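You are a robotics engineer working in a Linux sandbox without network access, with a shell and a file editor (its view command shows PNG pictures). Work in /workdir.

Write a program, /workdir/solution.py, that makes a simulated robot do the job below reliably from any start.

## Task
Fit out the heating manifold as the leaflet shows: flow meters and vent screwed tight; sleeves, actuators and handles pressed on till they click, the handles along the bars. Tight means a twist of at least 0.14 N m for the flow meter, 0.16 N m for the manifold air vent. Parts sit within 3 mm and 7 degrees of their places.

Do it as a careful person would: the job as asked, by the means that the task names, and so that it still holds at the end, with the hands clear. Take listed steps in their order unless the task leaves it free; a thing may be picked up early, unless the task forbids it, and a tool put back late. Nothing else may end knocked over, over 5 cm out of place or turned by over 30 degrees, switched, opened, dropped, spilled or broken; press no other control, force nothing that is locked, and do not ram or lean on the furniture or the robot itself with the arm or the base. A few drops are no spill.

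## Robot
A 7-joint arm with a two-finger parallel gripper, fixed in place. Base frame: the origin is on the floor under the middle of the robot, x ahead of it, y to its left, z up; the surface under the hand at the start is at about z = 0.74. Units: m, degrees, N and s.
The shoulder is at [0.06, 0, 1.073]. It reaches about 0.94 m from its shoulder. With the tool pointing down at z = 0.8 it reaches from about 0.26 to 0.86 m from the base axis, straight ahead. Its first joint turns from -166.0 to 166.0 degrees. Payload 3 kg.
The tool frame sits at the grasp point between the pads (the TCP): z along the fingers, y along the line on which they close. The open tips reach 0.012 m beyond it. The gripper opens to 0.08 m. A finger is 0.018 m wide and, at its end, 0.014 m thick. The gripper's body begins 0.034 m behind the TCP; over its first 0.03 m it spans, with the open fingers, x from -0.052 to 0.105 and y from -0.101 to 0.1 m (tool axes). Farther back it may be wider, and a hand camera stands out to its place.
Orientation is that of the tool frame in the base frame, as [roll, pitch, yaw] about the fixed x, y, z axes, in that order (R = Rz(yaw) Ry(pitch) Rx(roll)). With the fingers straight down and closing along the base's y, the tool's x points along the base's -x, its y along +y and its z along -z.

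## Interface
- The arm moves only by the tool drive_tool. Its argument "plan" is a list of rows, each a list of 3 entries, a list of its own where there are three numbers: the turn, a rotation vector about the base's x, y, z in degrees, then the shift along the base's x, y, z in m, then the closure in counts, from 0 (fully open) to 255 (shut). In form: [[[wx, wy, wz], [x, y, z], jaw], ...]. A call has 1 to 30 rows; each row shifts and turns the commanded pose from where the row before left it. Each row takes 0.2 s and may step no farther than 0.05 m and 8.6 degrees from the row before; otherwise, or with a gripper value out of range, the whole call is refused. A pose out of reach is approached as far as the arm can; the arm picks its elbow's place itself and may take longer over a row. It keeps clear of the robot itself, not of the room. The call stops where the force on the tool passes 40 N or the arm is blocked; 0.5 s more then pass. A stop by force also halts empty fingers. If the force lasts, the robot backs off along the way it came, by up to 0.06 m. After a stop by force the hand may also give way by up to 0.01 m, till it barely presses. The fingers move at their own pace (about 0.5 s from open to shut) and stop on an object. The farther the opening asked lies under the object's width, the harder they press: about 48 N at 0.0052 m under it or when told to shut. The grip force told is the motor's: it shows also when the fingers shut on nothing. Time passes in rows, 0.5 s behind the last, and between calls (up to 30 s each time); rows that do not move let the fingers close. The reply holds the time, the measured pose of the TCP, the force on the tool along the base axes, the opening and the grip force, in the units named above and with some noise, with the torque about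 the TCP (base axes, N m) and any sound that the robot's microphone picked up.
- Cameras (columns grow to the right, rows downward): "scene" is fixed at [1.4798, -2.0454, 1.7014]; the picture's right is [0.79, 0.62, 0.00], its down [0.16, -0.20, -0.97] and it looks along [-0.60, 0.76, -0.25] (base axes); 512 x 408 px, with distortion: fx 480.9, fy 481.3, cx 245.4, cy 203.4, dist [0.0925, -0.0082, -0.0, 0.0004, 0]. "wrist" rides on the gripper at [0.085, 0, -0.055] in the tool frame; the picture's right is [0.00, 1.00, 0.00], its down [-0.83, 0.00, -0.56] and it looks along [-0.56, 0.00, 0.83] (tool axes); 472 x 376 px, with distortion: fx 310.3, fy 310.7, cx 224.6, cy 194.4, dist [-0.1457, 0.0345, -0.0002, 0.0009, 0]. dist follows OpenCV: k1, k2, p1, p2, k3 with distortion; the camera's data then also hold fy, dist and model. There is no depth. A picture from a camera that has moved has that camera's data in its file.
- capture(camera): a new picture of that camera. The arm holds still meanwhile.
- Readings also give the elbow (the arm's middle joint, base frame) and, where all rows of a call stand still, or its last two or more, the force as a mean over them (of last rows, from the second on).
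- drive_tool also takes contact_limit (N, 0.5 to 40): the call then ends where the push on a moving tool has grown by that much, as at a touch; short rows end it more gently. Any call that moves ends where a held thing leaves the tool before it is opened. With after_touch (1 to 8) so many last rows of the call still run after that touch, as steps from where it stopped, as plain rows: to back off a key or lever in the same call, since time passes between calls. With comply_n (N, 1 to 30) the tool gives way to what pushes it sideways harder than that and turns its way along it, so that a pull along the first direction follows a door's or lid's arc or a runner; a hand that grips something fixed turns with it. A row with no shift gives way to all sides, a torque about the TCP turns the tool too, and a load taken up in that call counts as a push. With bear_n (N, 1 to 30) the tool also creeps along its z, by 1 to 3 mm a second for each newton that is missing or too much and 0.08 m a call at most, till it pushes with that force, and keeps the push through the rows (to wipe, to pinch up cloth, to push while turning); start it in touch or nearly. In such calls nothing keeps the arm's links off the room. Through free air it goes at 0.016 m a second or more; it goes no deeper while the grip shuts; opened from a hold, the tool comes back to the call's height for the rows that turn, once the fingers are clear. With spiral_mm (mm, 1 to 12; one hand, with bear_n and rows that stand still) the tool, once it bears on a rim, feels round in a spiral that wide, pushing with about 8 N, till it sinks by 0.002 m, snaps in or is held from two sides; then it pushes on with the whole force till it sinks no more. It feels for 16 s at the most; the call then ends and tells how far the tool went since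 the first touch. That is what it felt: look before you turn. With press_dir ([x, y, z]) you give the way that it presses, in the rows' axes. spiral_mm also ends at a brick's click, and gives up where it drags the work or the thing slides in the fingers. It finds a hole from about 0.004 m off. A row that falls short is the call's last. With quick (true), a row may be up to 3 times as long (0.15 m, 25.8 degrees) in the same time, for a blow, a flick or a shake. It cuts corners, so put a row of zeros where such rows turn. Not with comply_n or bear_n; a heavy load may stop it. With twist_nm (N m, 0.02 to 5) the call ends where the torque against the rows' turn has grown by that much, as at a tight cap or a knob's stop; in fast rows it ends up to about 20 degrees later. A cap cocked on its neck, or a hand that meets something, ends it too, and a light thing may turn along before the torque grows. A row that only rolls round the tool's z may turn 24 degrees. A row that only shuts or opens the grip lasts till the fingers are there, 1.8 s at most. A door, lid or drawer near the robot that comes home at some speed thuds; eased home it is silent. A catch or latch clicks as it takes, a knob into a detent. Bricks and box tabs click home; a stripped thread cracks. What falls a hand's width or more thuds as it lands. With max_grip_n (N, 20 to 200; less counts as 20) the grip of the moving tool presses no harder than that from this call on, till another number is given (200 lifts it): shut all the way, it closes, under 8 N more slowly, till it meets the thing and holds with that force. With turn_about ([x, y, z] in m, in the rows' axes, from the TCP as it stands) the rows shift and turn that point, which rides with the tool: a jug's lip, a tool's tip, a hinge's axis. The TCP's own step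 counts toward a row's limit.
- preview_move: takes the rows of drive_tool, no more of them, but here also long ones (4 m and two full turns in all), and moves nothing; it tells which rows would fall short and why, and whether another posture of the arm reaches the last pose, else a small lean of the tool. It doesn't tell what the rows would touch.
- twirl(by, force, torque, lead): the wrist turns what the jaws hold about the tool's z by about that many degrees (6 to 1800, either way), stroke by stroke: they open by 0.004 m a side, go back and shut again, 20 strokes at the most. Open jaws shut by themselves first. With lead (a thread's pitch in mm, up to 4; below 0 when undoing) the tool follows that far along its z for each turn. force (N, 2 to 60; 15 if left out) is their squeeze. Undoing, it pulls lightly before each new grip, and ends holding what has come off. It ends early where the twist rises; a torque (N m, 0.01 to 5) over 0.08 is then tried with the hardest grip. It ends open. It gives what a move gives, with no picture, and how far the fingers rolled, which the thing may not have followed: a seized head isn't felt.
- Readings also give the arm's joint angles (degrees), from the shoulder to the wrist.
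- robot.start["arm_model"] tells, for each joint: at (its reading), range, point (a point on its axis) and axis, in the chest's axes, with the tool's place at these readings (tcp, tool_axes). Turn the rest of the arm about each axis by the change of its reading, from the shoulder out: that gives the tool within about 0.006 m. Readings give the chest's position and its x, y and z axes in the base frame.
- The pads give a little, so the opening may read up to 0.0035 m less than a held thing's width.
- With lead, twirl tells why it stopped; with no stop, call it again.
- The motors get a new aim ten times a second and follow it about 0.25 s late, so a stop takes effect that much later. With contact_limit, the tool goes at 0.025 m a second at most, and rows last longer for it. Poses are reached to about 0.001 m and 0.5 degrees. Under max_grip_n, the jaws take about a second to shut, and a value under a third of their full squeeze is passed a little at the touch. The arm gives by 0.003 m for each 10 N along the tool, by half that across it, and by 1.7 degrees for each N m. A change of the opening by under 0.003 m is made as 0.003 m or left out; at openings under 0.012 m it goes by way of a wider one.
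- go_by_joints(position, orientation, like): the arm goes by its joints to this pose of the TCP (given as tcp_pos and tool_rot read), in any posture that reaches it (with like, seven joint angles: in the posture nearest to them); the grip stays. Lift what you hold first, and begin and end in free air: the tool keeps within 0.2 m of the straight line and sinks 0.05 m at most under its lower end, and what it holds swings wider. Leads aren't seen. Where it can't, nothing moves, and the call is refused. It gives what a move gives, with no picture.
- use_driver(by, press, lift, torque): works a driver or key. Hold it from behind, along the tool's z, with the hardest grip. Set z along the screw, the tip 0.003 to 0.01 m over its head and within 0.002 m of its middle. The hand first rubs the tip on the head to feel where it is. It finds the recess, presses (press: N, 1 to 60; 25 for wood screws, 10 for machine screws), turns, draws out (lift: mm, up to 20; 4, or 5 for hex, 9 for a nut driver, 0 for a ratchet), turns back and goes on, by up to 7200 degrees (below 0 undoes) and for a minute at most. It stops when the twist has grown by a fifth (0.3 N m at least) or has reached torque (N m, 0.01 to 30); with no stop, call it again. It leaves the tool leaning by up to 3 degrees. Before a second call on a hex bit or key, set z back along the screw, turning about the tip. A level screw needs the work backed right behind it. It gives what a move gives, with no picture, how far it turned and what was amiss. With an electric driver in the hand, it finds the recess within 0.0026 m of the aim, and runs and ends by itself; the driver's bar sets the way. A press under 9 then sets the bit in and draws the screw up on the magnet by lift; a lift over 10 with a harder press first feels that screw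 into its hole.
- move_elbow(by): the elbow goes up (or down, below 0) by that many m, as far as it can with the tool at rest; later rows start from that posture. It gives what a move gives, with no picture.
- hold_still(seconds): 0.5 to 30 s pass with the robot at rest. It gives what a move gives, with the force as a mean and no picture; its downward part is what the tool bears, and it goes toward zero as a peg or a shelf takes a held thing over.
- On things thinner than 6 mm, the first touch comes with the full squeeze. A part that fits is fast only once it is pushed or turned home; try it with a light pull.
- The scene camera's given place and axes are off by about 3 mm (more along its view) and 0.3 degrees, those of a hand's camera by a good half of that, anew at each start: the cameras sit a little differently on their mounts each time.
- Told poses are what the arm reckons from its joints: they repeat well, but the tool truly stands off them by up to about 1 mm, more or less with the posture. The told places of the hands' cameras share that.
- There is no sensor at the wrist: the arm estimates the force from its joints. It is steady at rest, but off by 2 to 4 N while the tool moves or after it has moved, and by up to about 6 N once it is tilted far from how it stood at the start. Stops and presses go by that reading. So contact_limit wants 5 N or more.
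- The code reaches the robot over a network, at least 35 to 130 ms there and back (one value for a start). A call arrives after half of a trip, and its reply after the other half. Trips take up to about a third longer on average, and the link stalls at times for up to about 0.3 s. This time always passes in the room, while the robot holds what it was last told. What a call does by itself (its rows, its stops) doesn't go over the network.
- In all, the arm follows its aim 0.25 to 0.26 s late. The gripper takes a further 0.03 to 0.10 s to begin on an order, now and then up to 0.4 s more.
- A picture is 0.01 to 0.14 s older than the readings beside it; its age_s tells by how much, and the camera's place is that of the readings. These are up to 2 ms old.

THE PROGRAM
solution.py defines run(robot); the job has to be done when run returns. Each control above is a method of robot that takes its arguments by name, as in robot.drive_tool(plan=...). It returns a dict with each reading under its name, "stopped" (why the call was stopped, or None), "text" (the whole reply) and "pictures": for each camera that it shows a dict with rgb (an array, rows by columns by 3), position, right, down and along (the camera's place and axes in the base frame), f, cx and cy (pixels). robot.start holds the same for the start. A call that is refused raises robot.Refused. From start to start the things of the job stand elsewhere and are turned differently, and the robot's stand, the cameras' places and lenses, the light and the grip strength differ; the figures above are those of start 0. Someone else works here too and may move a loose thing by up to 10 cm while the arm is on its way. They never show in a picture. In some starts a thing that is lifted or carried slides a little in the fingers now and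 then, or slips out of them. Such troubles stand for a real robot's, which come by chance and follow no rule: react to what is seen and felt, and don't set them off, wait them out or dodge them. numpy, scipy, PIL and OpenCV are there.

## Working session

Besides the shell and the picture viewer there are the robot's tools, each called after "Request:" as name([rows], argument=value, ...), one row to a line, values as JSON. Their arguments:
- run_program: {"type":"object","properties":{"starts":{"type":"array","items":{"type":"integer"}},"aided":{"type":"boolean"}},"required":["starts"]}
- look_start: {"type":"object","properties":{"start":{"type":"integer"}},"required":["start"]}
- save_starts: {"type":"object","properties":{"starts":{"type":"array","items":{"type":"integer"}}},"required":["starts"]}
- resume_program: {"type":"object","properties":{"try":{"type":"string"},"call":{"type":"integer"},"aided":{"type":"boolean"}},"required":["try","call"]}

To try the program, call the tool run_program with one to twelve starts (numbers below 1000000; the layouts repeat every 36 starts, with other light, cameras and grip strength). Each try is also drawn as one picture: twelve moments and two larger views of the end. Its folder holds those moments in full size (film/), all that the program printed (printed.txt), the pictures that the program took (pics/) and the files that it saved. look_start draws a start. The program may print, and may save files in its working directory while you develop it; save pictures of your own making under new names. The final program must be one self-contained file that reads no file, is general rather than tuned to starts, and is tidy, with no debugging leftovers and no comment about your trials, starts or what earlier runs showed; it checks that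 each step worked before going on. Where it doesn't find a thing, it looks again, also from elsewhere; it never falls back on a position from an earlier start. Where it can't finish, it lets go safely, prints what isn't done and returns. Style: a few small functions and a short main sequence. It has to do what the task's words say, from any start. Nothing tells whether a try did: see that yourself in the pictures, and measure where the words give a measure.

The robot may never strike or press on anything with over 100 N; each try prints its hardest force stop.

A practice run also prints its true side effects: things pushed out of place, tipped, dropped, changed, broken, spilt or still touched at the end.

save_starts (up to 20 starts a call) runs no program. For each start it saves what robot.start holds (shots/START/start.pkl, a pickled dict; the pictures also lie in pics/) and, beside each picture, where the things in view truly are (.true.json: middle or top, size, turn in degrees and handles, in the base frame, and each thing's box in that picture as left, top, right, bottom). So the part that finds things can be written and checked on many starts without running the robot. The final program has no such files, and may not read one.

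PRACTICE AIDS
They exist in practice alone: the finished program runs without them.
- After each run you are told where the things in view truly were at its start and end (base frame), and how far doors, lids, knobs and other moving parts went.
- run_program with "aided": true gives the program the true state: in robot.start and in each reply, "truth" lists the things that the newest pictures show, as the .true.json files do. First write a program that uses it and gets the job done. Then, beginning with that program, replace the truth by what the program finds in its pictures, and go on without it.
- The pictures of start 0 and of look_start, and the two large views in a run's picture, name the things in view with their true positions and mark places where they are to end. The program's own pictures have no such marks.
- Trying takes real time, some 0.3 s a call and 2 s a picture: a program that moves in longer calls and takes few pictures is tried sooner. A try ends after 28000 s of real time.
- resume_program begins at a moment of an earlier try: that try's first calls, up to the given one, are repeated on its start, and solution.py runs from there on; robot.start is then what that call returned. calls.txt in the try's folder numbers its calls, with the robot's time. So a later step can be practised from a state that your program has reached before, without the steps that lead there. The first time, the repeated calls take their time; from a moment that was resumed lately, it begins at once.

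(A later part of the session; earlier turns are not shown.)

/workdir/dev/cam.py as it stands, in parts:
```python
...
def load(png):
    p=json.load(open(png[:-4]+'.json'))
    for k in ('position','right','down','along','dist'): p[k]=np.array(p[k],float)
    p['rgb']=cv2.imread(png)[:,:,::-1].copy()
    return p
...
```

View /tmp/a.png

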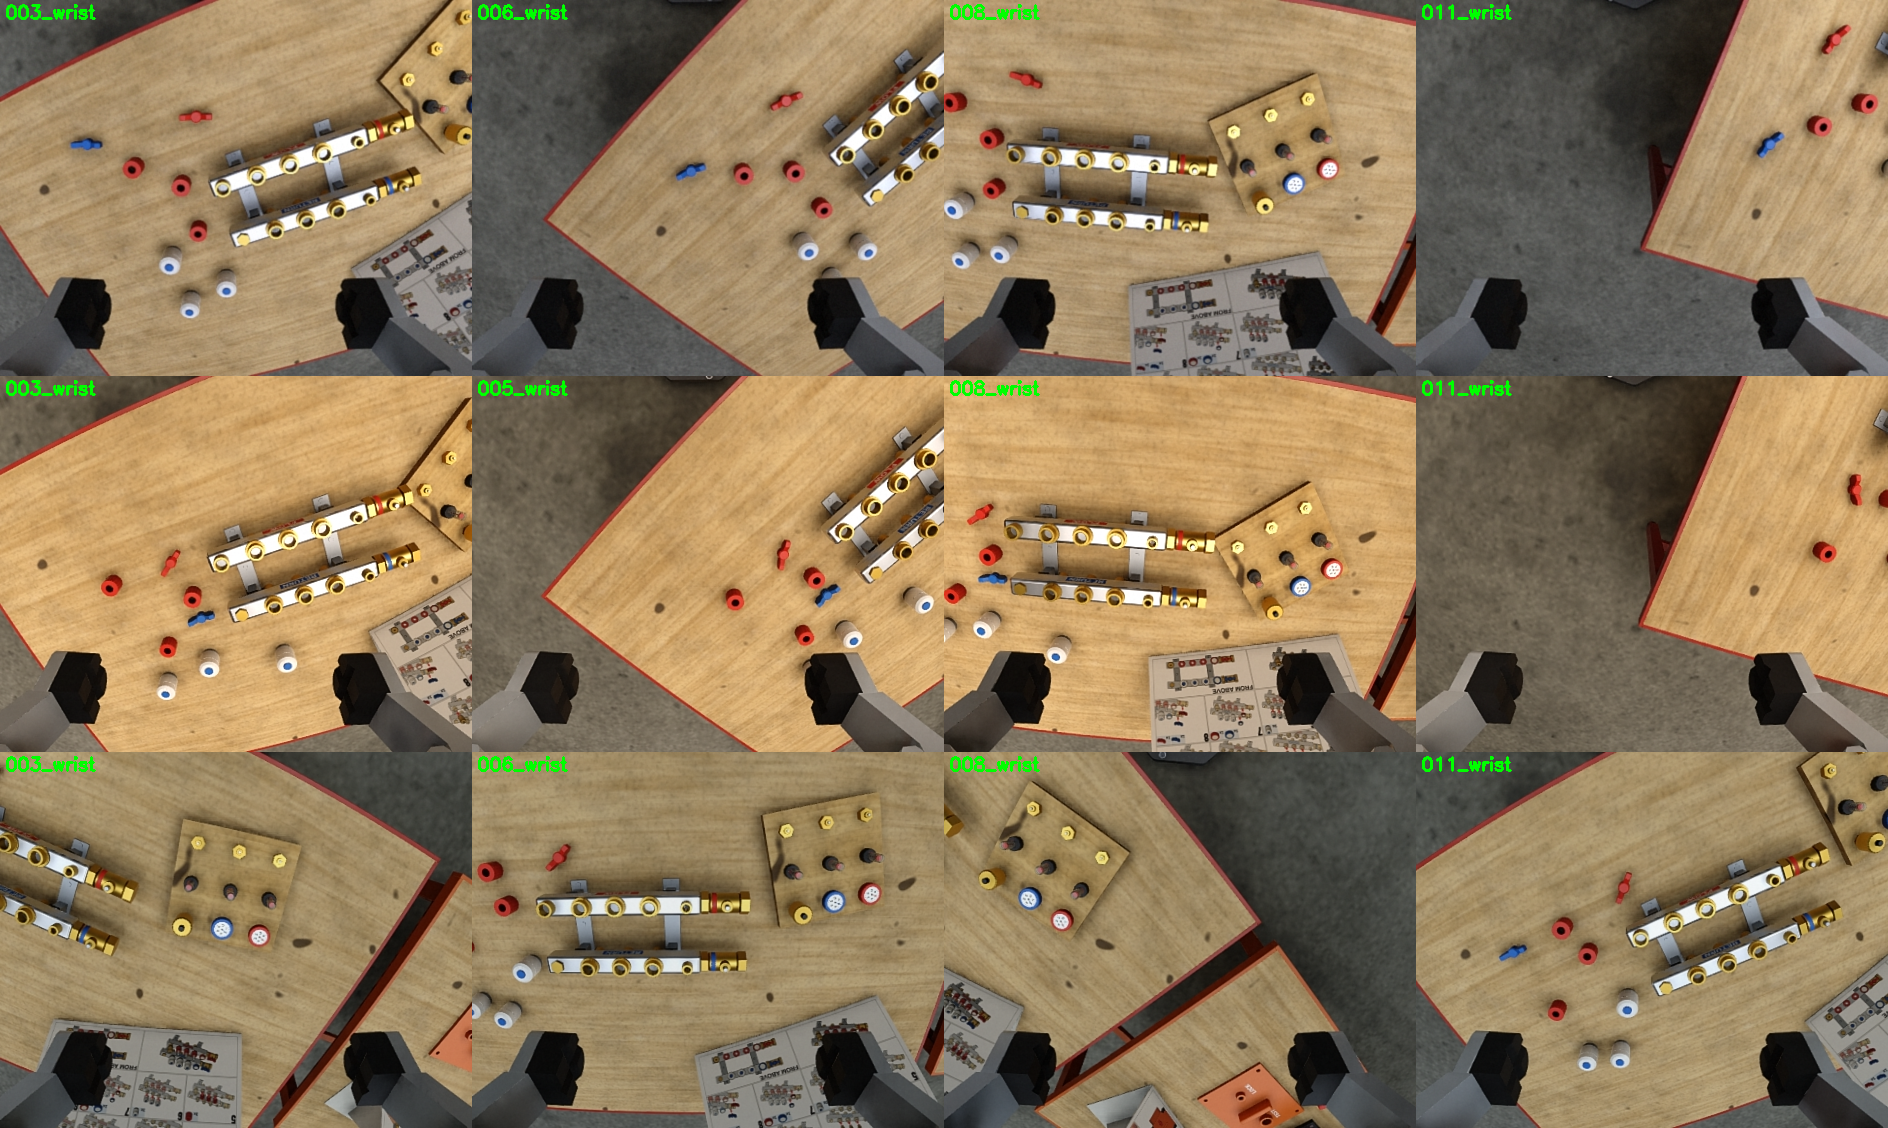

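```bash
mkdir -p /workdir/src; cd /workdir; cat > src/a_head.py <<'E'
"""Fit out the heating manifold as its leaflet shows, guided by the wrist camera.

Lengths are in mm and angles in degrees; a pose is a 4 x 4 matrix in the base frame.
"""
from dataclasses import dataclass
from itertools import product

import cv2
import numpy as np
from scipy.optimize import least_squares
from scipy.spatial import ConvexHull
from scipy.spatial.transform import Rotation


# ---------------------------------------------------------------- poses

def shift(x=0.0, y=0.0, z=0.0):
    pose = np.eye(4)
    pose[:3, 3] = x, y, z
    return pose


def turn(x=0.0, y=0.0, z=0.0):
    pose = np.eye(4)
    pose[:3, :3] = Rotation.from_rotvec([x, y, z], degrees=True).as_matrix()
    return pose


def nudge(six):
    return shift(*six[:3]) @ turn(*six[3:])


def apply(pose, points):
    return np.asarray(points, float) @ pose[:3, :3].T + pose[:3, 3]


def place_of(pose):
    return pose[:3, 3].copy()


def yaw_of(pose):
    return np.degrees(np.arctan2(pose[1, 0], pose[0, 0]))


def wrap(angle, period=360):
    return (angle + period / 2) % period - period / 2


def unit(vectors):
    return vectors / (np.linalg.norm(vectors, axis=-1, keepdims=True) + 1e-9)


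inverse = np.linalg.inv


E
cat > src/b_shapes.py <<'E'
# ---------------------------------------------------------------- shapes

class Solid:
    """A convex piece of a thing, with points along its edges."""

    def __init__(self, colour, corners):
        self.colour, self.corners = colour, np.asarray(corners, float)
        hull = ConvexHull(self.corners)
        self.planes = np.unique(hull.equations.round(5), axis=0)
        edges = []
        for face, side in product(range(len(hull.simplices)), range(3)):
            other = hull.neighbors[face, side]
            normals = hull.equations[[face, other], :3]
            if other > face and normals[0] @ normals[1] < 0.9999:
                a, b = self.corners[np.delete(hull.simplices[face], side)]
                count = max(1, round(np.linalg.norm(b - a) / 2))
                edges += [[a + (b - a) * (k + 0.5) / count, unit(b - a), *normals] for k in range(count)]
        self.edges = np.array(edges)

    def distance(self, points):
        """A lower bound of each point's distance from the solid, below 0 inside."""
        return (points @ self.planes[:, :3].T + self.planes[:, 3]).max(axis=1)

    def hides(self, points, eye):
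        rate = (eye - points) @ self.planes[:, :3].T + 1e-9
        reach = -(points @ self.planes[:, :3].T + self.planes[:, 3] + 0.15) / rate
        enter, leave = np.where(rate < 0, reach, 0).max(axis=1), np.where(rate > 0, reach, 1).min(axis=1)
        return enter < leave


def lathe(colour, *rings, at=np.eye(4), sides=32):
    """The solid spanned by rings, each (radius, height)."""
    angle = np.arange(sides) * 2 * np.pi / sides
    return Solid(colour, apply(at, [[r * np.cos(a), r * np.sin(a), z] for r, z in rings for a in angle]))


def block(colour, xs, ys, zs):
    return Solid(colour, list(product(xs, ys, zs)))


def outline(solids, eye):
    """Points and directions of the creases and contours that show from the eye."""
    edges = np.concatenate([solid.edges for solid in solids if solid.colour != 'clear'])
    facing = np.einsum('nij,nj->ni', edges[:, 2:], eye - edges[:, 0]) > 0
    crease = (edges[:, 2] * edges[:, 3]).sum(axis=1) < 0.88
    edges = edges[(facing[:, 0] != facing[:, 1]) | (crease & facing[:, 0])]
    for solid in solids:
        if solid.colour != 'clear':
            edges = edges[~solid.hides(edges[:, 0], eye)]
    return edges[:, 0], edges[:, 1]


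def thermometer(colour):
    return [lathe('plain', (3.8, -15), (3.8, 0)),
            lathe(colour, (19.5, 0), (19.5, 12.3), (18.3, 13.3)),
            lathe('white', (14.2, 13.2), (14.2, 13.4))]


def handle(colour):
    wing = [(6, 0), (17, 0), (27.7, 8), (27.7, 21.7), (17.5, 21.7), (6, 12)]
    wings = [Solid(colour, [(side * x, y, z) for x, z in wing for y in (-4.5, 4.5)]) for side in (-1, 1)]
    return wings + [lathe(colour, (9.7, 0), (9.7, 14.8), (8.3, 16))]


INSERT = [lathe('brass', (8, -15), (8, 0)), lathe('brass', (11.8, 0), (11.8, 10), sides=6),
          lathe('brass', (5, 10), (5, 16)), lathe('plain', (1.8, 16), (1.8, 21), sides=16)]
METER = [lathe('brass', (8, -12), (8, 0)), lathe('black', (12.4, 0), (12.4, 12.3)),
         lathe('clear', (7, 12.3), (7, 50)), lathe('plain', (4.9, 40), (4.9, 42.5))]
VENT = [lathe('brass', (8, -12), (8, 0)), lathe('plain', (11, 0), (11, 6), sides=6),
        lathe('brass', (13, 6), (16, 9), (16, 36)), lathe('brass', (16.7, 36), (16.7, 42), (15, 43.5)),
        lathe('black', (4.9, 43.5), (4.9, 52.7))]
SLEEVE = [lathe('red', (16.7, 0), (16.7, 29.7)), lathe('black', (7.4, 29.6), (7.4, 29.8))]
ACTUATOR = [lathe('black', (17.5, 0), (17.5, 8)), lathe('plain', (20.5, 8), (20.5, 48)),
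            lathe('white', (20.5, 48), (16.5, 53)), lathe('blue', (8.5, 53), (8.5, 54.7))]

# The manifold's frame lies on the bench under its middle; x runs from the valves to the vent.
FLOW, RETURN = -52, 52
PORTS, POCKET, STEM, END = (-55, 0, 55), -111, -175, 113
RIM = 92


def bar(y, colour):
    """One bar's body, and the fittings on it whose edges can be measured."""
    along = shift(0, y, 60) @ turn(y=90)
    body = [block('white', (-130, 130), (y - 15, y + 15), (44, 76)),
            lathe('brass', (17, -213), (17, -130), at=along, sides=12),
            lathe(colour, (17.2, -161), (17.2, -153), at=along, sides=12)]
    fittings = [lathe('brass', (8.7, 74), (8.7, 84), at=shift(STEM, y)),
                lathe('white', (3.9, 84), (3.9, 92), (3.2, 92.7), at=shift(STEM, y), sides=20)]
    tubes = [(POCKET, 8.8, 5.8)] + [(x, 12.8, 9.3) for x in PORTS + (END,) * (y == FLOW)]
    for x, outer, inner in tubes:
        fittings += [lathe('brass', (outer, 76), (outer, RIM), at=shift(x, y)),
                     lathe('plain', (inner, RIM - 0.1), (inner, RIM + 0.1), at=shift(x, y))]
    return body, fittings


BODY, FITTINGS = (sum(pieces, []) for pieces in zip(bar(FLOW, 'red'), bar(RETURN, 'blue')))
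E
cat > src/c_vision.py <<'E'


# ---------------------------------------------------------------- seeing

def ramp(value, low, high):
    return np.clip((value - low) / (high - low), 0, 1)


def sample(image, pixels):
    pixels = np.clip(pixels, -9, 9999).astype(np.float32)
    return cv2.remap(image, pixels[..., 0], pixels[..., 1], cv2.INTER_LINEAR)


def wood_tone(picture):
    """The bench's colour in an overview, which stands for the light and the camera's cast."""
    tone = np.log(picture['rgb'].reshape(-1, 3) + 8.0)
    yellow = tone[:, 0] - tone[:, 2]
    return np.median(tone[(yellow > 0.25) & (yellow < 1.1) & (tone[:, 1] > np.median(tone[:, 1]))], axis=0)


def finger_mask(shape, opening):
    """1 where the fingers leave the picture free."""
    free = np.ones(shape, np.float32)
    for side in (-1, 1):
        inner = 224.6 + side * (opening * 1.42 - 4)
        edge = [(0, 270), (66, 270), (86, 306), (150, 345), (150, 376), (0, 376)]
        cv2.fillPoly(free, [np.int32([(inner + side * u, v) for u, v in edge])], 0)
    return free


class View:
    """A wrist picture with its camera, and how much each pixel looks like each colour."""

    def __init__(self, picture, opening, mount, wood):
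        self.lens = picture
        self.told = np.eye(4)
        self.told[:3] = np.transpose([picture['right'], picture['down'], picture['along'], picture['position'] * 1000])
        self.pose = self.told @ nudge(mount)
        self.tone = np.log(picture['rgb'] + np.float32(14))
        self.free = finger_mask(self.tone.shape[:2], opening)
        red, green, blue = np.moveaxis(np.log(cv2.GaussianBlur(picture['rgb'], (3, 3), 0.6) + 8.0) - wood, 2, 0)
        warm, yellow, light = red - green, green - blue, np.maximum(np.maximum(red, green), blue)
        self.colours = {
            'red': ramp(warm - 0.7 * yellow, 0.35, 0.7) * ramp(light, -2.4, -1.9),
            'blue': ramp(-warm - yellow, 0.85, 1.2) * ramp(light, -2.0, -1.5),
            'brass': ramp(yellow - 0.5 * np.abs(warm), 0.12, 0.35) * ramp(light, -2.4, -1.9),
            'white': ramp(-warm - yellow, 0.2, 0.4) * ramp(-warm - yellow, 1.2, 0.85) * ramp(light, -1.2, -0.7),
            'black': ramp(light, -0.7, -1.2)}

    @property
    def eye(self):
        return place_of(self.pose)

    def project(self, points, pose=None):
        local = apply(inverse(self.pose if pose is None else pose), points)
        flat = np.clip(local[..., :2] / np.maximum(local[..., 2:], 1), -2, 2)
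        x, y, square = flat[..., 0], flat[..., 1], (flat ** 2).sum(axis=-1)
        lens = self.lens
        k1, k2, p1, p2, k3 = lens['dist']
        bend = 1 + square * (k1 + square * (k2 + square * k3))
        return np.stack([lens['cx'] + lens['f'] * (x * bend + 2 * p1 * x * y + p2 * (square + 2 * x * x)),
                         lens['cy'] + lens['fy'] * (y * bend + 2 * p2 * x * y + p1 * (square + 2 * y * y))], axis=-1)

    def cast(self, points, z):
        """Where the lines of sight through the points meet the level z."""
        return self.eye[:2] + (points[:, :2] - self.eye[:2]) * (z - self.eye[2]) / (points[:, 2:] - self.eye[2])


def pattern(view, solids, pose, level, cell):
    """Masks, centred on the pose, of the thing's colours and edges as they would show on a level plan."""
    def cells(points):
        return (view.cast(apply(pose, points), level) - view.cast(np.array([[*pose[:2, 3], level]]), level)) / cell

    eye = apply(inverse(pose), view.eye)
    hulls = [cells(solid.corners) for solid in solids]
    half = int(max(np.abs(hull).max() for hull in hulls)) + 6
    labels = np.zeros((2 * half + 1,) * 2, np.uint8)
    sight = unit(eye - solids[0].corners.mean(axis=0))
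    for k in np.argsort([solid.corners.mean(axis=0) @ sight for solid in solids]):
        cv2.fillConvexPoly(labels, cv2.convexHull(np.int32((hulls[k] + half) * 16)), int(k) + 1, shift=4)
    colours = np.array([''] + [solid.colour for solid in solids])[labels]
    masks = {name: colours == name for name in view.colours if (colours == name).any()}
    halo = (cv2.dilate(labels, np.ones((9, 9))) > 0) & (labels == 0)
    total = sum(np.sqrt(mask.sum()) for mask in masks.values())
    return {name: (mask / mask.sum() - halo / halo.sum()) * np.sqrt(mask.sum()) / total for name, mask in masks.items()}


def scan(view, solids, attitudes, centre, span, cell, count=1):
    """The best (score, pose) matches by colour within span of centre, over the given attitudes."""
    top = np.median([apply(attitudes[0], solid.corners)[:, 2].max() for solid in solids])
    size = max(np.linalg.norm(solid.corners, axis=1).max() for solid in solids)
    steps = np.arange(-int((span + size) / cell), int((span + size) / cell) + 1) * cell
    x, y = np.meshgrid(centre[0] + steps, centre[1] + steps)
    pixels = view.project(np.dstack([x, y, np.full_like(x, top)]))
    plans = {name: sample(np.float32(image * view.free), pixels) for name, image in view.colours.items()}
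    scores = np.array([sum(cv2.filter2D(plans[name], -1, np.float32(mask), borderType=cv2.BORDER_CONSTANT)
                           for name, mask in pattern(view, solids, shift(*centre[:2]) @ attitude, top, cell).items())
                       for attitude in attitudes])
    scores[:, np.hypot(x - centre[0], y - centre[1]) > span] = -1
    found = []
    for _ in range(count):
        k, row, column = np.unravel_index(scores.argmax(), scores.shape)
        found.append((scores[k, row, column], shift(x[row, column], y[row, column]) @ attitudes[k]))
        scores[:, np.hypot(x - x[row, column], y - y[row, column]) < 25] = -1
    return found


def trace(view, solids, pose, reach):
    """Seek the picture's edges within reach pixels of the thing's outline.

    Gives the outline's points, the pixels found, the directions sought in and the edges' strengths."""
    points, tangents = outline(solids, apply(inverse(pose), view.eye))
    pixels = view.project(apply(pose, points))
    along = unit(view.project(apply(pose, points + 0.2 * tangents)) - pixels)
    across = along[:, ::-1] * [1, -1]
    offsets = np.arange(-reach - 1, reach + 1.01, 0.25)
    lines = pixels[:, None] + offsets[:, None] * across[:, None]
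    profiles = sum(sample(view.tone, lines + side * along[:, None]) for side in (-1.5, -0.5, 0.5, 1.5)) / 4
    slope = np.linalg.norm(profiles[:, 6:] - profiles[:, :-6], axis=2)
    middles, rows = offsets[3:-3], np.arange(len(points))
    peaks = (slope[:, 1:-1] >= slope[:, :-2]) & (slope[:, 1:-1] >= slope[:, 2:])
    best = (peaks * slope[:, 1:-1] * np.exp(-(middles[1:-1] / reach) ** 2)).argmax(axis=1) + 1
    strength = slope[rows, best] * peaks.any(axis=1)
    shown = sample(view.free, lines).min(axis=1) > 0.99
    found = pixels + middles[best, None] * across
    return points[shown], found[shown], across[shown], (strength / (strength + 0.15))[shown]


def misfit(view, traced, pose, camera=None):
    points, found, across, weight = traced
    return ((view.project(apply(pose, points), camera) - found) * across).sum(axis=1) * weight


def support(view, solids, pose):
    """How much of the thing's outline the picture bears out, from 0 to 1."""
    points, found, across, weight = trace(view, solids, pose, 3)
    gaps = ((view.project(apply(pose, points)) - found) * across).sum(axis=1)
    return (weight * np.exp(-gaps ** 2)).sum() / max(len(points), 30)


def refine(view, solids, pose, moves, reaches=(5, 3, 2, 1.5)):
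    """Fit a pose to the edges; moves(pose, six) is the pose after a change by up to six numbers."""
    for reach in reaches:
        traced = trace(view, solids, pose, reach)
        fit = least_squares(lambda six: np.r_[misfit(view, traced, moves(pose, six)), 0.05 * six],
                            np.zeros(6), loss='cauchy', f_scale=reach / 5)
        pose = moves(pose, fit.x)
    return pose


def slide(pose, six):
    """A move on the bench."""
    return shift(*place_of(pose)) @ shift(*six[:2]) @ turn(z=six[5]) @ shift(*-place_of(pose)) @ pose


def calibrate(views, pose):
    """Fit the manifold's pose and the camera's true seat on the hand to close views from several sides."""
    mount = np.zeros(6)
    stiffness = np.array([0.5, 0.5, 0.5, 8, 8, 8])
    for reach in (7, 5, 3, 2, 1.5, 1.5):
        traces = [trace(view, FITTINGS, pose, reach) for view in views]

        def errors(guess):
            moved = slide(pose, guess[6:]) @ shift(z=guess[8])
            return np.concatenate([misfit(view, traced, moved, view.told @ nudge(guess[:6]))
                                   for view, traced in zip(views, traces)] + [0.1 * guess[6:], stiffness * guess[:6]])

        fit = least_squares(errors, np.r_[mount, np.zeros(6)], loss='soft_l1', f_scale=reach / 5).x
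        mount, pose = fit[:6], slide(pose, fit[6:]) @ shift(z=fit[8])
        for view in views:
            view.pose = view.told @ nudge(mount)
    return pose, mount
E
cat > dev/lib.py <<'E'
import sys,glob,json,time
sys.path.insert(0,'/workdir/dev')
from cam import load,sheet
import cam
for f in sorted(glob.glob('/workdir/src/[a-y]_*.py')): exec(compile(open(f).read(),f,'exec'))
np.set_printoptions(precision=2,suppress=True,linewidth=200)
def draw(view,items,s=2):
    im=cv2.resize(view.lens['rgb'][:,:,::-1],None,fx=s,fy=s,interpolation=cv2.INTER_CUBIC)
    for solids,pose in items:
        pts,_=outline(solids,apply(inverse(pose),view.eye))
        for u,v in (view.project(apply(pose,pts))+0.5)*s-0.5: cv2.circle(im,(int(round(u)),int(round(v))),0 if s<3 else 1,(0,255,0),-1)
    return im
def tile(ims,out='/tmp/a.png',cols=2):
    ims=list(ims)
    while len(ims)%cols: ims.append(ims[0]*0)
    cv2.imwrite(out,np.vstack([np.hstack(ims[i:i+cols]) for i in range(0,len(ims),cols)]))
def cmap(v):
    c=v.colours; im=c['red'][...,None]*[0,0,255]+c['blue'][...,None]*[255,60,0]+c['brass'][...,None]*[0,200,200]+c['white'][...,None]*[200,200,200]+c['black'][...,None]*[0,90,0]
    return np.uint8(np.clip(im*(0.5+0.5*v.free[...,None]),0,255))
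E
cat > dev/t.py <<'E'
from lib import *
ims=[]
for s in (0,1,3,5,6,7,8,11,13,16):
    f=sorted(glob.glob(f'runs/007_start{s}/pics/*wrist.png'))[1 if s not in(1,13) else 2]
    p=load(f); w=wood_tone(p); v=View(p,80,np.zeros(6),w); print(s,np.exp(w))
    ims+=[p['rgb'][:,:,::-1],cmap(v)]
tile(ims,cols=4)
E
python3 dev/t.py
```

```text
0 [189. 162. 122.]
1 [184. 161. 119.]
3 [185. 149. 102.]
5 [179. 143. 103.]
6 [224. 181. 122.]
7 [215. 176. 123.]
8 [248. 207. 149.]
11 [238. 196. 133.]
13 [170. 149. 111.]
16 [205. 170. 123.]
```

View /tmp/a.png

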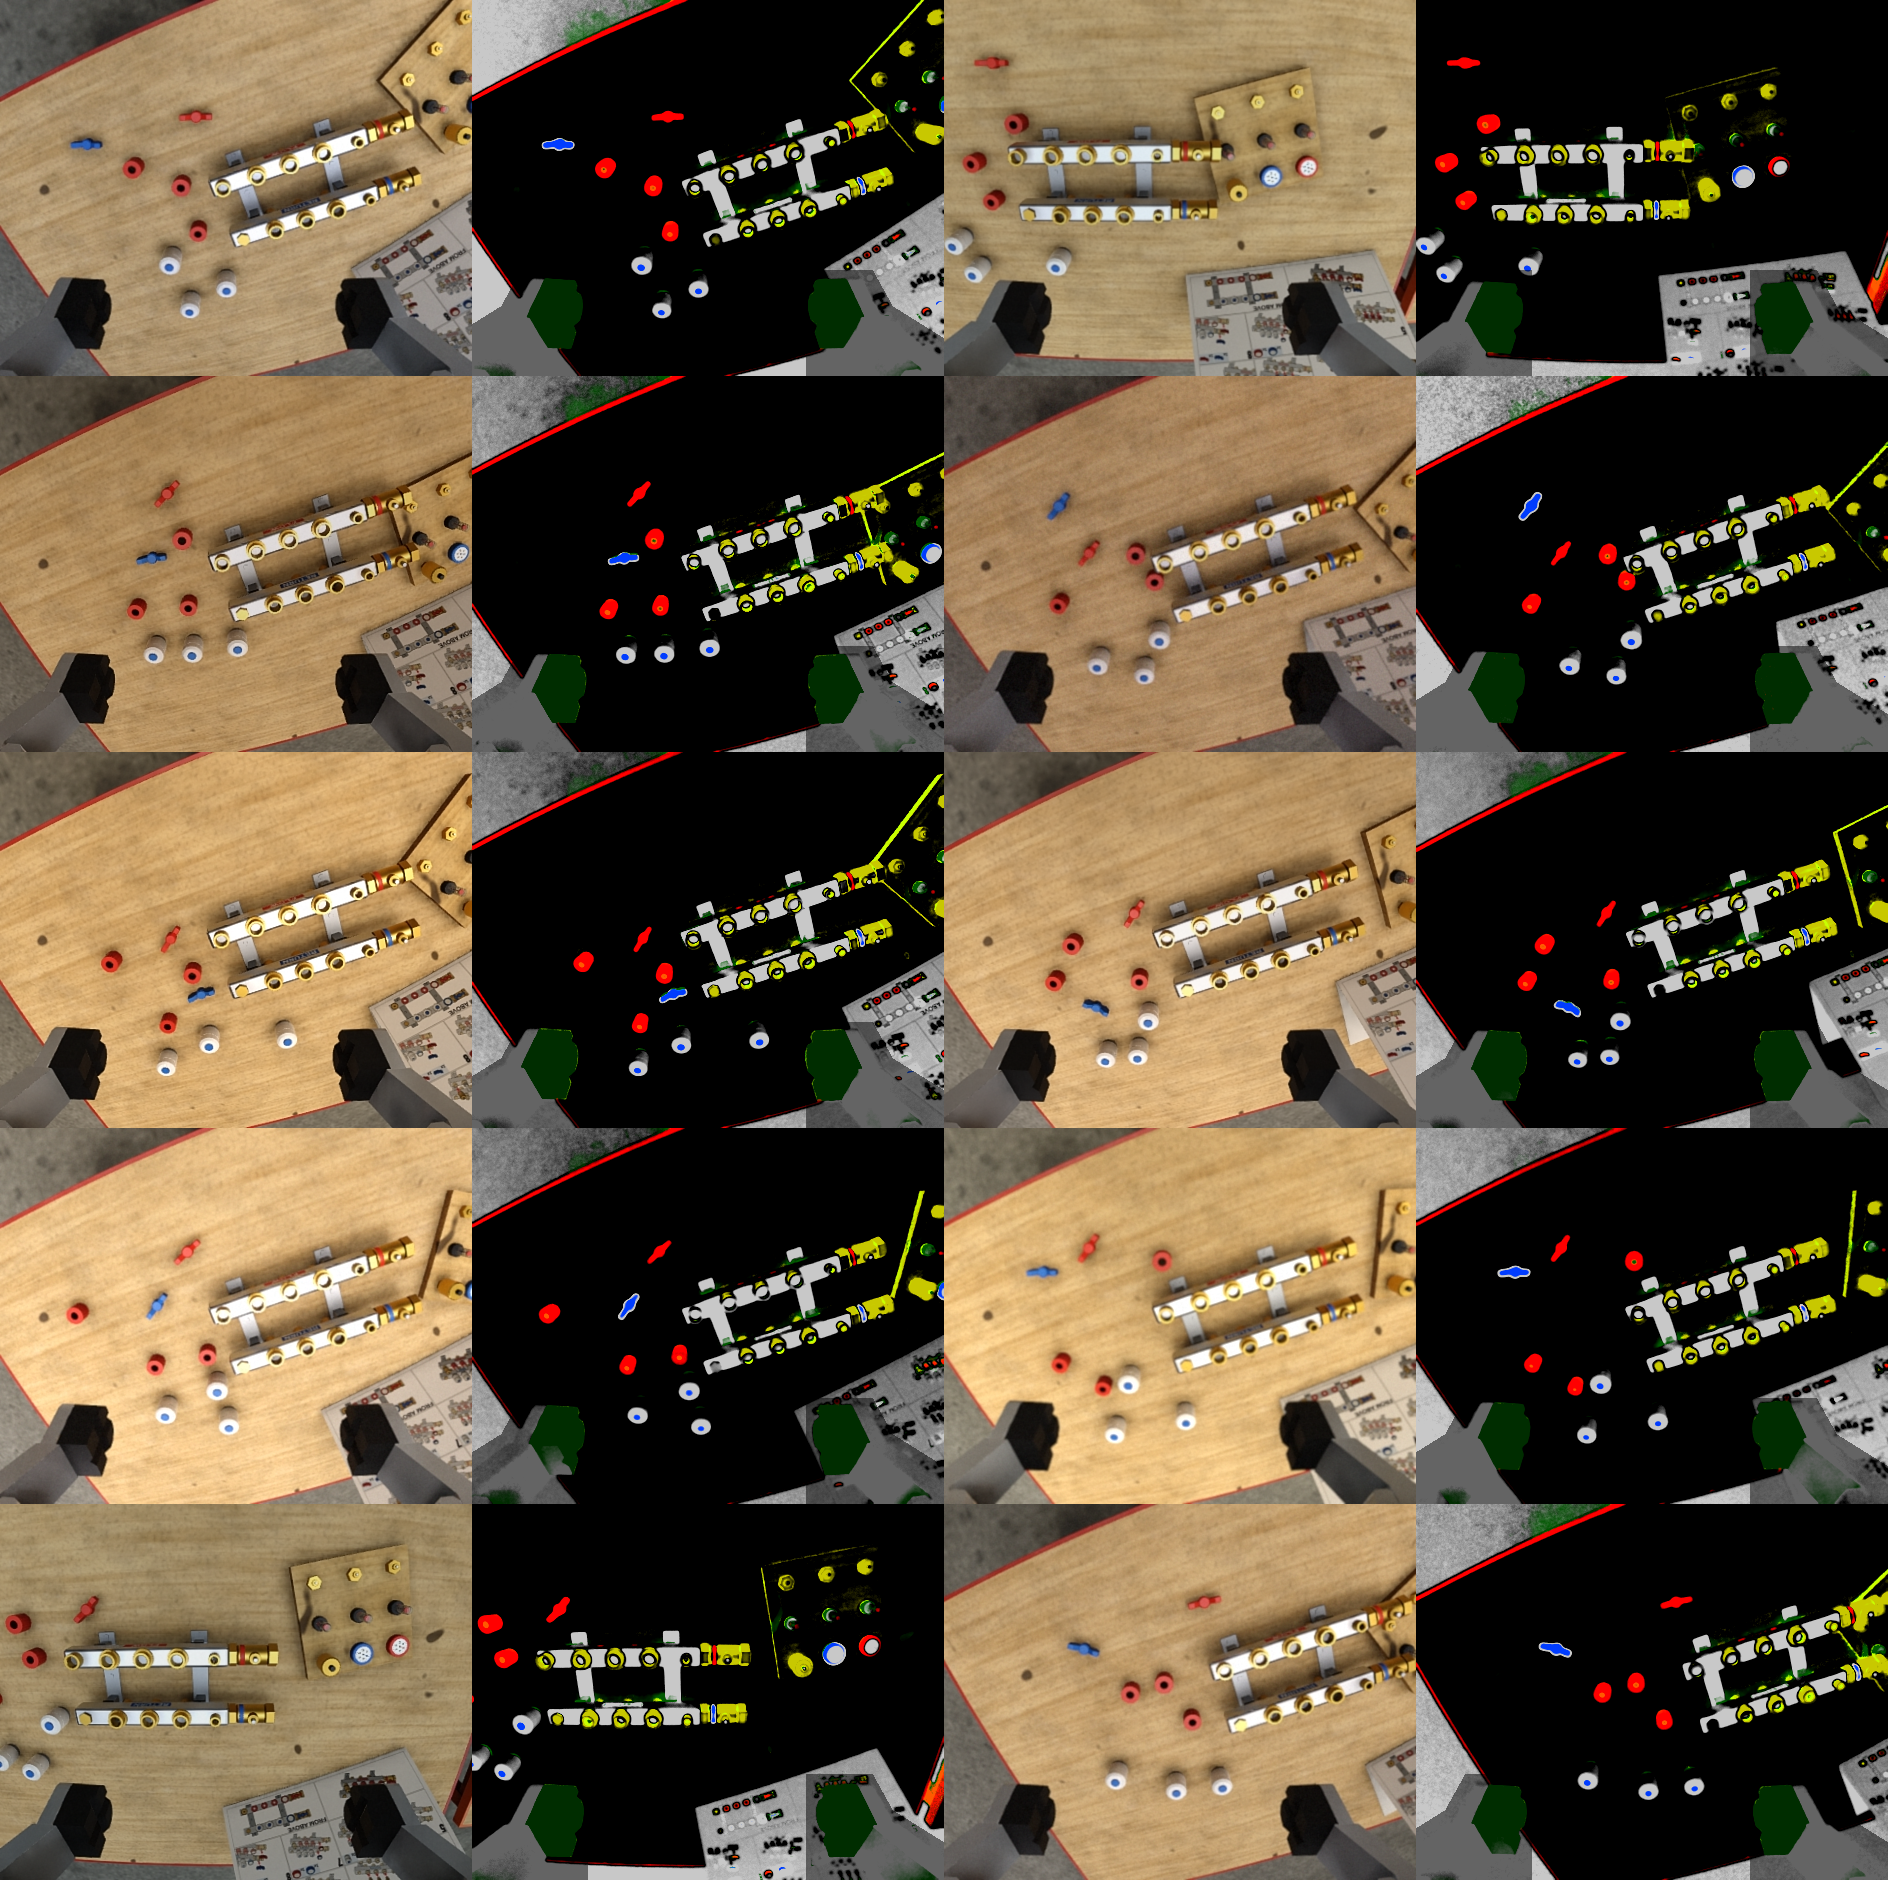

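```bash
cd /workdir && ls -la . dev src runs && cat src/a_head.py src/b_shapes.py
```

```text
.:
total 36
drwxr-xr-x  8 agent agent 4096 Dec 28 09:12 .
drwxr-xr-x 22 root  root  4096 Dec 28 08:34 ..
drwxr-xr-x  2 agent agent 4096 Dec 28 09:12 dev
drwxr-xr-x  2 agent agent 4096 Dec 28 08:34 pics
drwxr-xr-x 17 agent agent 4096 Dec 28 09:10 runs
drwxr-xr-x 22 agent agent 4096 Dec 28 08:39 shots
-rw-r--r--  1 agent agent 2671 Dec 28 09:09 solution.py
drwxr-xr-x  2 agent agent 4096 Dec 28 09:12 src
drwxr-xr-x  3 agent agent 4096 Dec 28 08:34 start0

dev:
total 32
drwxr-xr-x 2 agent agent 4096 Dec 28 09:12 .
drwxr-xr-x 8 agent agent 4096 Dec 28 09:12 ..
-rw-r--r-- 1 agent agent 2369 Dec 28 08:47 base.py
-rw-r--r-- 1 agent agent 2656 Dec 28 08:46 cam.py
-rw-r--r-- 1 agent agent 1061 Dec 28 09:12 lib.py
-rw-r--r-- 1 agent agent 1177 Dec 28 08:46 meas.py
-rw-r--r-- 1 agent agent  374 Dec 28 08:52 sh.py
-rw-r--r-- 1 agent agent  283 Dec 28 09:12 t.py

runs:
total 68
drwxr-xr-x 17 agent agent 4096 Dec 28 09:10 .
drwxr-xr-x  8 agent agent 4096 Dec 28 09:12 ..
drwxr-xr-x  3 agent agent 4096 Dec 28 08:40 002_start1
drwxr-xr-x  4 agent agent 4096 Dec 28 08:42 003_start15
drwxr-xr-x  4 agent agent 4096 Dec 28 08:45 004_start15
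drwxr-xr-x  4 agent agent 4096 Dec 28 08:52 005_start15
drwxr-xr-x  4 agent agent 4096 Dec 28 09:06 006_start15
drwxr-xr-x  4 agent agent 4096 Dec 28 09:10 007_start0
drwxr-xr-x  4 agent agent 4096 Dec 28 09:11 007_start1
drwxr-xr-x  4 agent agent 4096 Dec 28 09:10 007_start11
drwxr-xr-x  4 agent agent 4096 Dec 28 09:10 007_start13
drwxr-xr-x  4 agent agent 4096 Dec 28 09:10 007_start16
drwxr-xr-x  4 agent agent 4096 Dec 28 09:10 007_start3
drwxr-xr-x  4 agent agent 4096 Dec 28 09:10 007_start5
drwxr-xr-x  4 agent agent 4096 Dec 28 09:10 007_start6
drwxr-xr-x  4 agent agent 4096 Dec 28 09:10 007_start7
drwxr-xr-x  4 agent agent 4096 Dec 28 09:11 007_start8

src:
total 32
drwxr-xr-x 2 agent agent 4096 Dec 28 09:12 .
drwxr-xr-x 8 agent agent 4096 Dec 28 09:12 ..
-rw-r--r-- 1 agent agent 1207 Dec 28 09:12 a_head.py
-rw-r--r-- 1 agent agent 4812 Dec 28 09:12 b_shapes.py
-rw-r--r-- 1 agent agent 8858 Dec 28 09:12 c_vision.py
"""Fit out the heating manifold as its leaflet shows, guided by the wrist camera.

Lengths are in mm and angles in degrees; a pose is a 4 x 4 matrix in the base frame.
"""
from dataclasses import dataclass
from itertools import product

import cv2
import numpy as np
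from scipy.optimize import least_squares
from scipy.spatial import ConvexHull
from scipy.spatial.transform import Rotation


# ---------------------------------------------------------------- poses

def shift(x=0.0, y=0.0, z=0.0):
    pose = np.eye(4)
    pose[:3, 3] = x, y, z
    return pose


def turn(x=0.0, y=0.0, z=0.0):
    pose = np.eye(4)
    pose[:3, :3] = Rotation.from_rotvec([x, y, z], degrees=True).as_matrix()
    return pose


def nudge(six):
    return shift(*six[:3]) @ turn(*six[3:])


def apply(pose, points):
    return np.asarray(points, float) @ pose[:3, :3].T + pose[:3, 3]


def place_of(pose):
    return pose[:3, 3].copy()


def yaw_of(pose):
    return np.degrees(np.arctan2(pose[1, 0], pose[0, 0]))


def wrap(angle, period=360):
    return (angle + period / 2) % period - period / 2


def unit(vectors):
    return vectors / (np.linalg.norm(vectors, axis=-1, keepdims=True) + 1e-9)


inverse = np.linalg.inv


# ---------------------------------------------------------------- shapes

class Solid:
    """A convex piece of a thing, with points along its edges."""

    def __init__(self, colour, corners):
        self.colour, self.corners = colour, np.asarray(corners, float)
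        hull = ConvexHull(self.corners)
        self.planes = np.unique(hull.equations.round(5), axis=0)
        edges = []
        for face, side in product(range(len(hull.simplices)), range(3)):
            other = hull.neighbors[face, side]
            normals = hull.equations[[face, other], :3]
            if other > face and normals[0] @ normals[1] < 0.9999:
                a, b = self.corners[np.delete(hull.simplices[face], side)]
                count = max(1, round(np.linalg.norm(b - a) / 2))
                edges += [[a + (b - a) * (k + 0.5) / count, unit(b - a), *normals] for k in range(count)]
        self.edges = np.array(edges)

    def distance(self, points):
        """A lower bound of each point's distance from the solid, below 0 inside."""
        return (points @ self.planes[:, :3].T + self.planes[:, 3]).max(axis=1)

    def hides(self, points, eye):
        rate = (eye - points) @ self.planes[:, :3].T + 1e-9
        reach = -(points @ self.planes[:, :3].T + self.planes[:, 3] + 0.15) / rate
        enter, leave = np.where(rate < 0, reach, 0).max(axis=1), np.where(rate > 0, reach, 1).min(axis=1)
        return enter < leave


def lathe(colour, *rings, at=np.eye(4), sides=32):
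    """The solid spanned by rings, each (radius, height)."""
    angle = np.arange(sides) * 2 * np.pi / sides
    return Solid(colour, apply(at, [[r * np.cos(a), r * np.sin(a), z] for r, z in rings for a in angle]))


def block(colour, xs, ys, zs):
    return Solid(colour, list(product(xs, ys, zs)))


def outline(solids, eye):
    """Points and directions of the creases and contours that show from the eye."""
    edges = np.concatenate([solid.edges for solid in solids if solid.colour != 'clear'])
    facing = np.einsum('nij,nj->ni', edges[:, 2:], eye - edges[:, 0]) > 0
    crease = (edges[:, 2] * edges[:, 3]).sum(axis=1) < 0.88
    edges = edges[(facing[:, 0] != facing[:, 1]) | (crease & facing[:, 0])]
    for solid in solids:
        if solid.colour != 'clear':
            edges = edges[~solid.hides(edges[:, 0], eye)]
    return edges[:, 0], edges[:, 1]


def thermometer(colour):
    return [lathe('plain', (3.8, -15), (3.8, 0)),
            lathe(colour, (19.5, 0), (19.5, 12.3), (18.3, 13.3)),
            lathe('white', (14.2, 13.2), (14.2, 13.4))]


def handle(colour):
    wing = [(6, 0), (17, 0), (27.7, 8), (27.7, 21.7), (17.5, 21.7), (6, 12)]
    wings = [Solid(colour, [(side * x, y, z) for x, z in wing for y in (-4.5, 4.5)]) for side in (-1, 1)]
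    return wings + [lathe(colour, (9.7, 0), (9.7, 14.8), (8.3, 16))]


INSERT = [lathe('brass', (8, -15), (8, 0)), lathe('brass', (11.8, 0), (11.8, 10), sides=6),
          lathe('brass', (5, 10), (5, 16)), lathe('plain', (1.8, 16), (1.8, 21), sides=16)]
METER = [lathe('brass', (8, -12), (8, 0)), lathe('black', (12.4, 0), (12.4, 12.3)),
         lathe('clear', (7, 12.3), (7, 50)), lathe('plain', (4.9, 40), (4.9, 42.5))]
VENT = [lathe('brass', (8, -12), (8, 0)), lathe('plain', (11, 0), (11, 6), sides=6),
        lathe('brass', (13, 6), (16, 9), (16, 36)), lathe('brass', (16.7, 36), (16.7, 42), (15, 43.5)),
        lathe('black', (4.9, 43.5), (4.9, 52.7))]
SLEEVE = [lathe('red', (16.7, 0), (16.7, 29.7)), lathe('black', (7.4, 29.6), (7.4, 29.8))]
ACTUATOR = [lathe('black', (17.5, 0), (17.5, 8)), lathe('plain', (20.5, 8), (20.5, 48)),
            lathe('white', (20.5, 48), (16.5, 53)), lathe('blue', (8.5, 53), (8.5, 54.7))]

# The manifold's frame lies on the bench under its middle; x runs from the valves to the vent.
FLOW, RETURN = -52, 52
PORTS, POCKET, STEM, END = (-55, 0, 55), -111, -175, 113
RIM = 92


def bar(y, colour):
    """One bar's body, and the fittings on it whose edges can be measured."""
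    along = shift(0, y, 60) @ turn(y=90)
    body = [block('white', (-130, 130), (y - 15, y + 15), (44, 76)),
            lathe('brass', (17, -213), (17, -130), at=along, sides=12),
            lathe(colour, (17.2, -161), (17.2, -153), at=along, sides=12)]
    fittings = [lathe('brass', (8.7, 74), (8.7, 84), at=shift(STEM, y)),
                lathe('white', (3.9, 84), (3.9, 92), (3.2, 92.7), at=shift(STEM, y), sides=20)]
    tubes = [(POCKET, 8.8, 5.8)] + [(x, 12.8, 9.3) for x in PORTS + (END,) * (y == FLOW)]
    for x, outer, inner in tubes:
        fittings += [lathe('brass', (outer, 76), (outer, RIM), at=shift(x, y)),
                     lathe('plain', (inner, RIM - 0.1), (inner, RIM + 0.1), at=shift(x, y))]
    return body, fittings


BODY, FITTINGS = (sum(pieces, []) for pieces in zip(bar(FLOW, 'red'), bar(RETURN, 'blue')))
```

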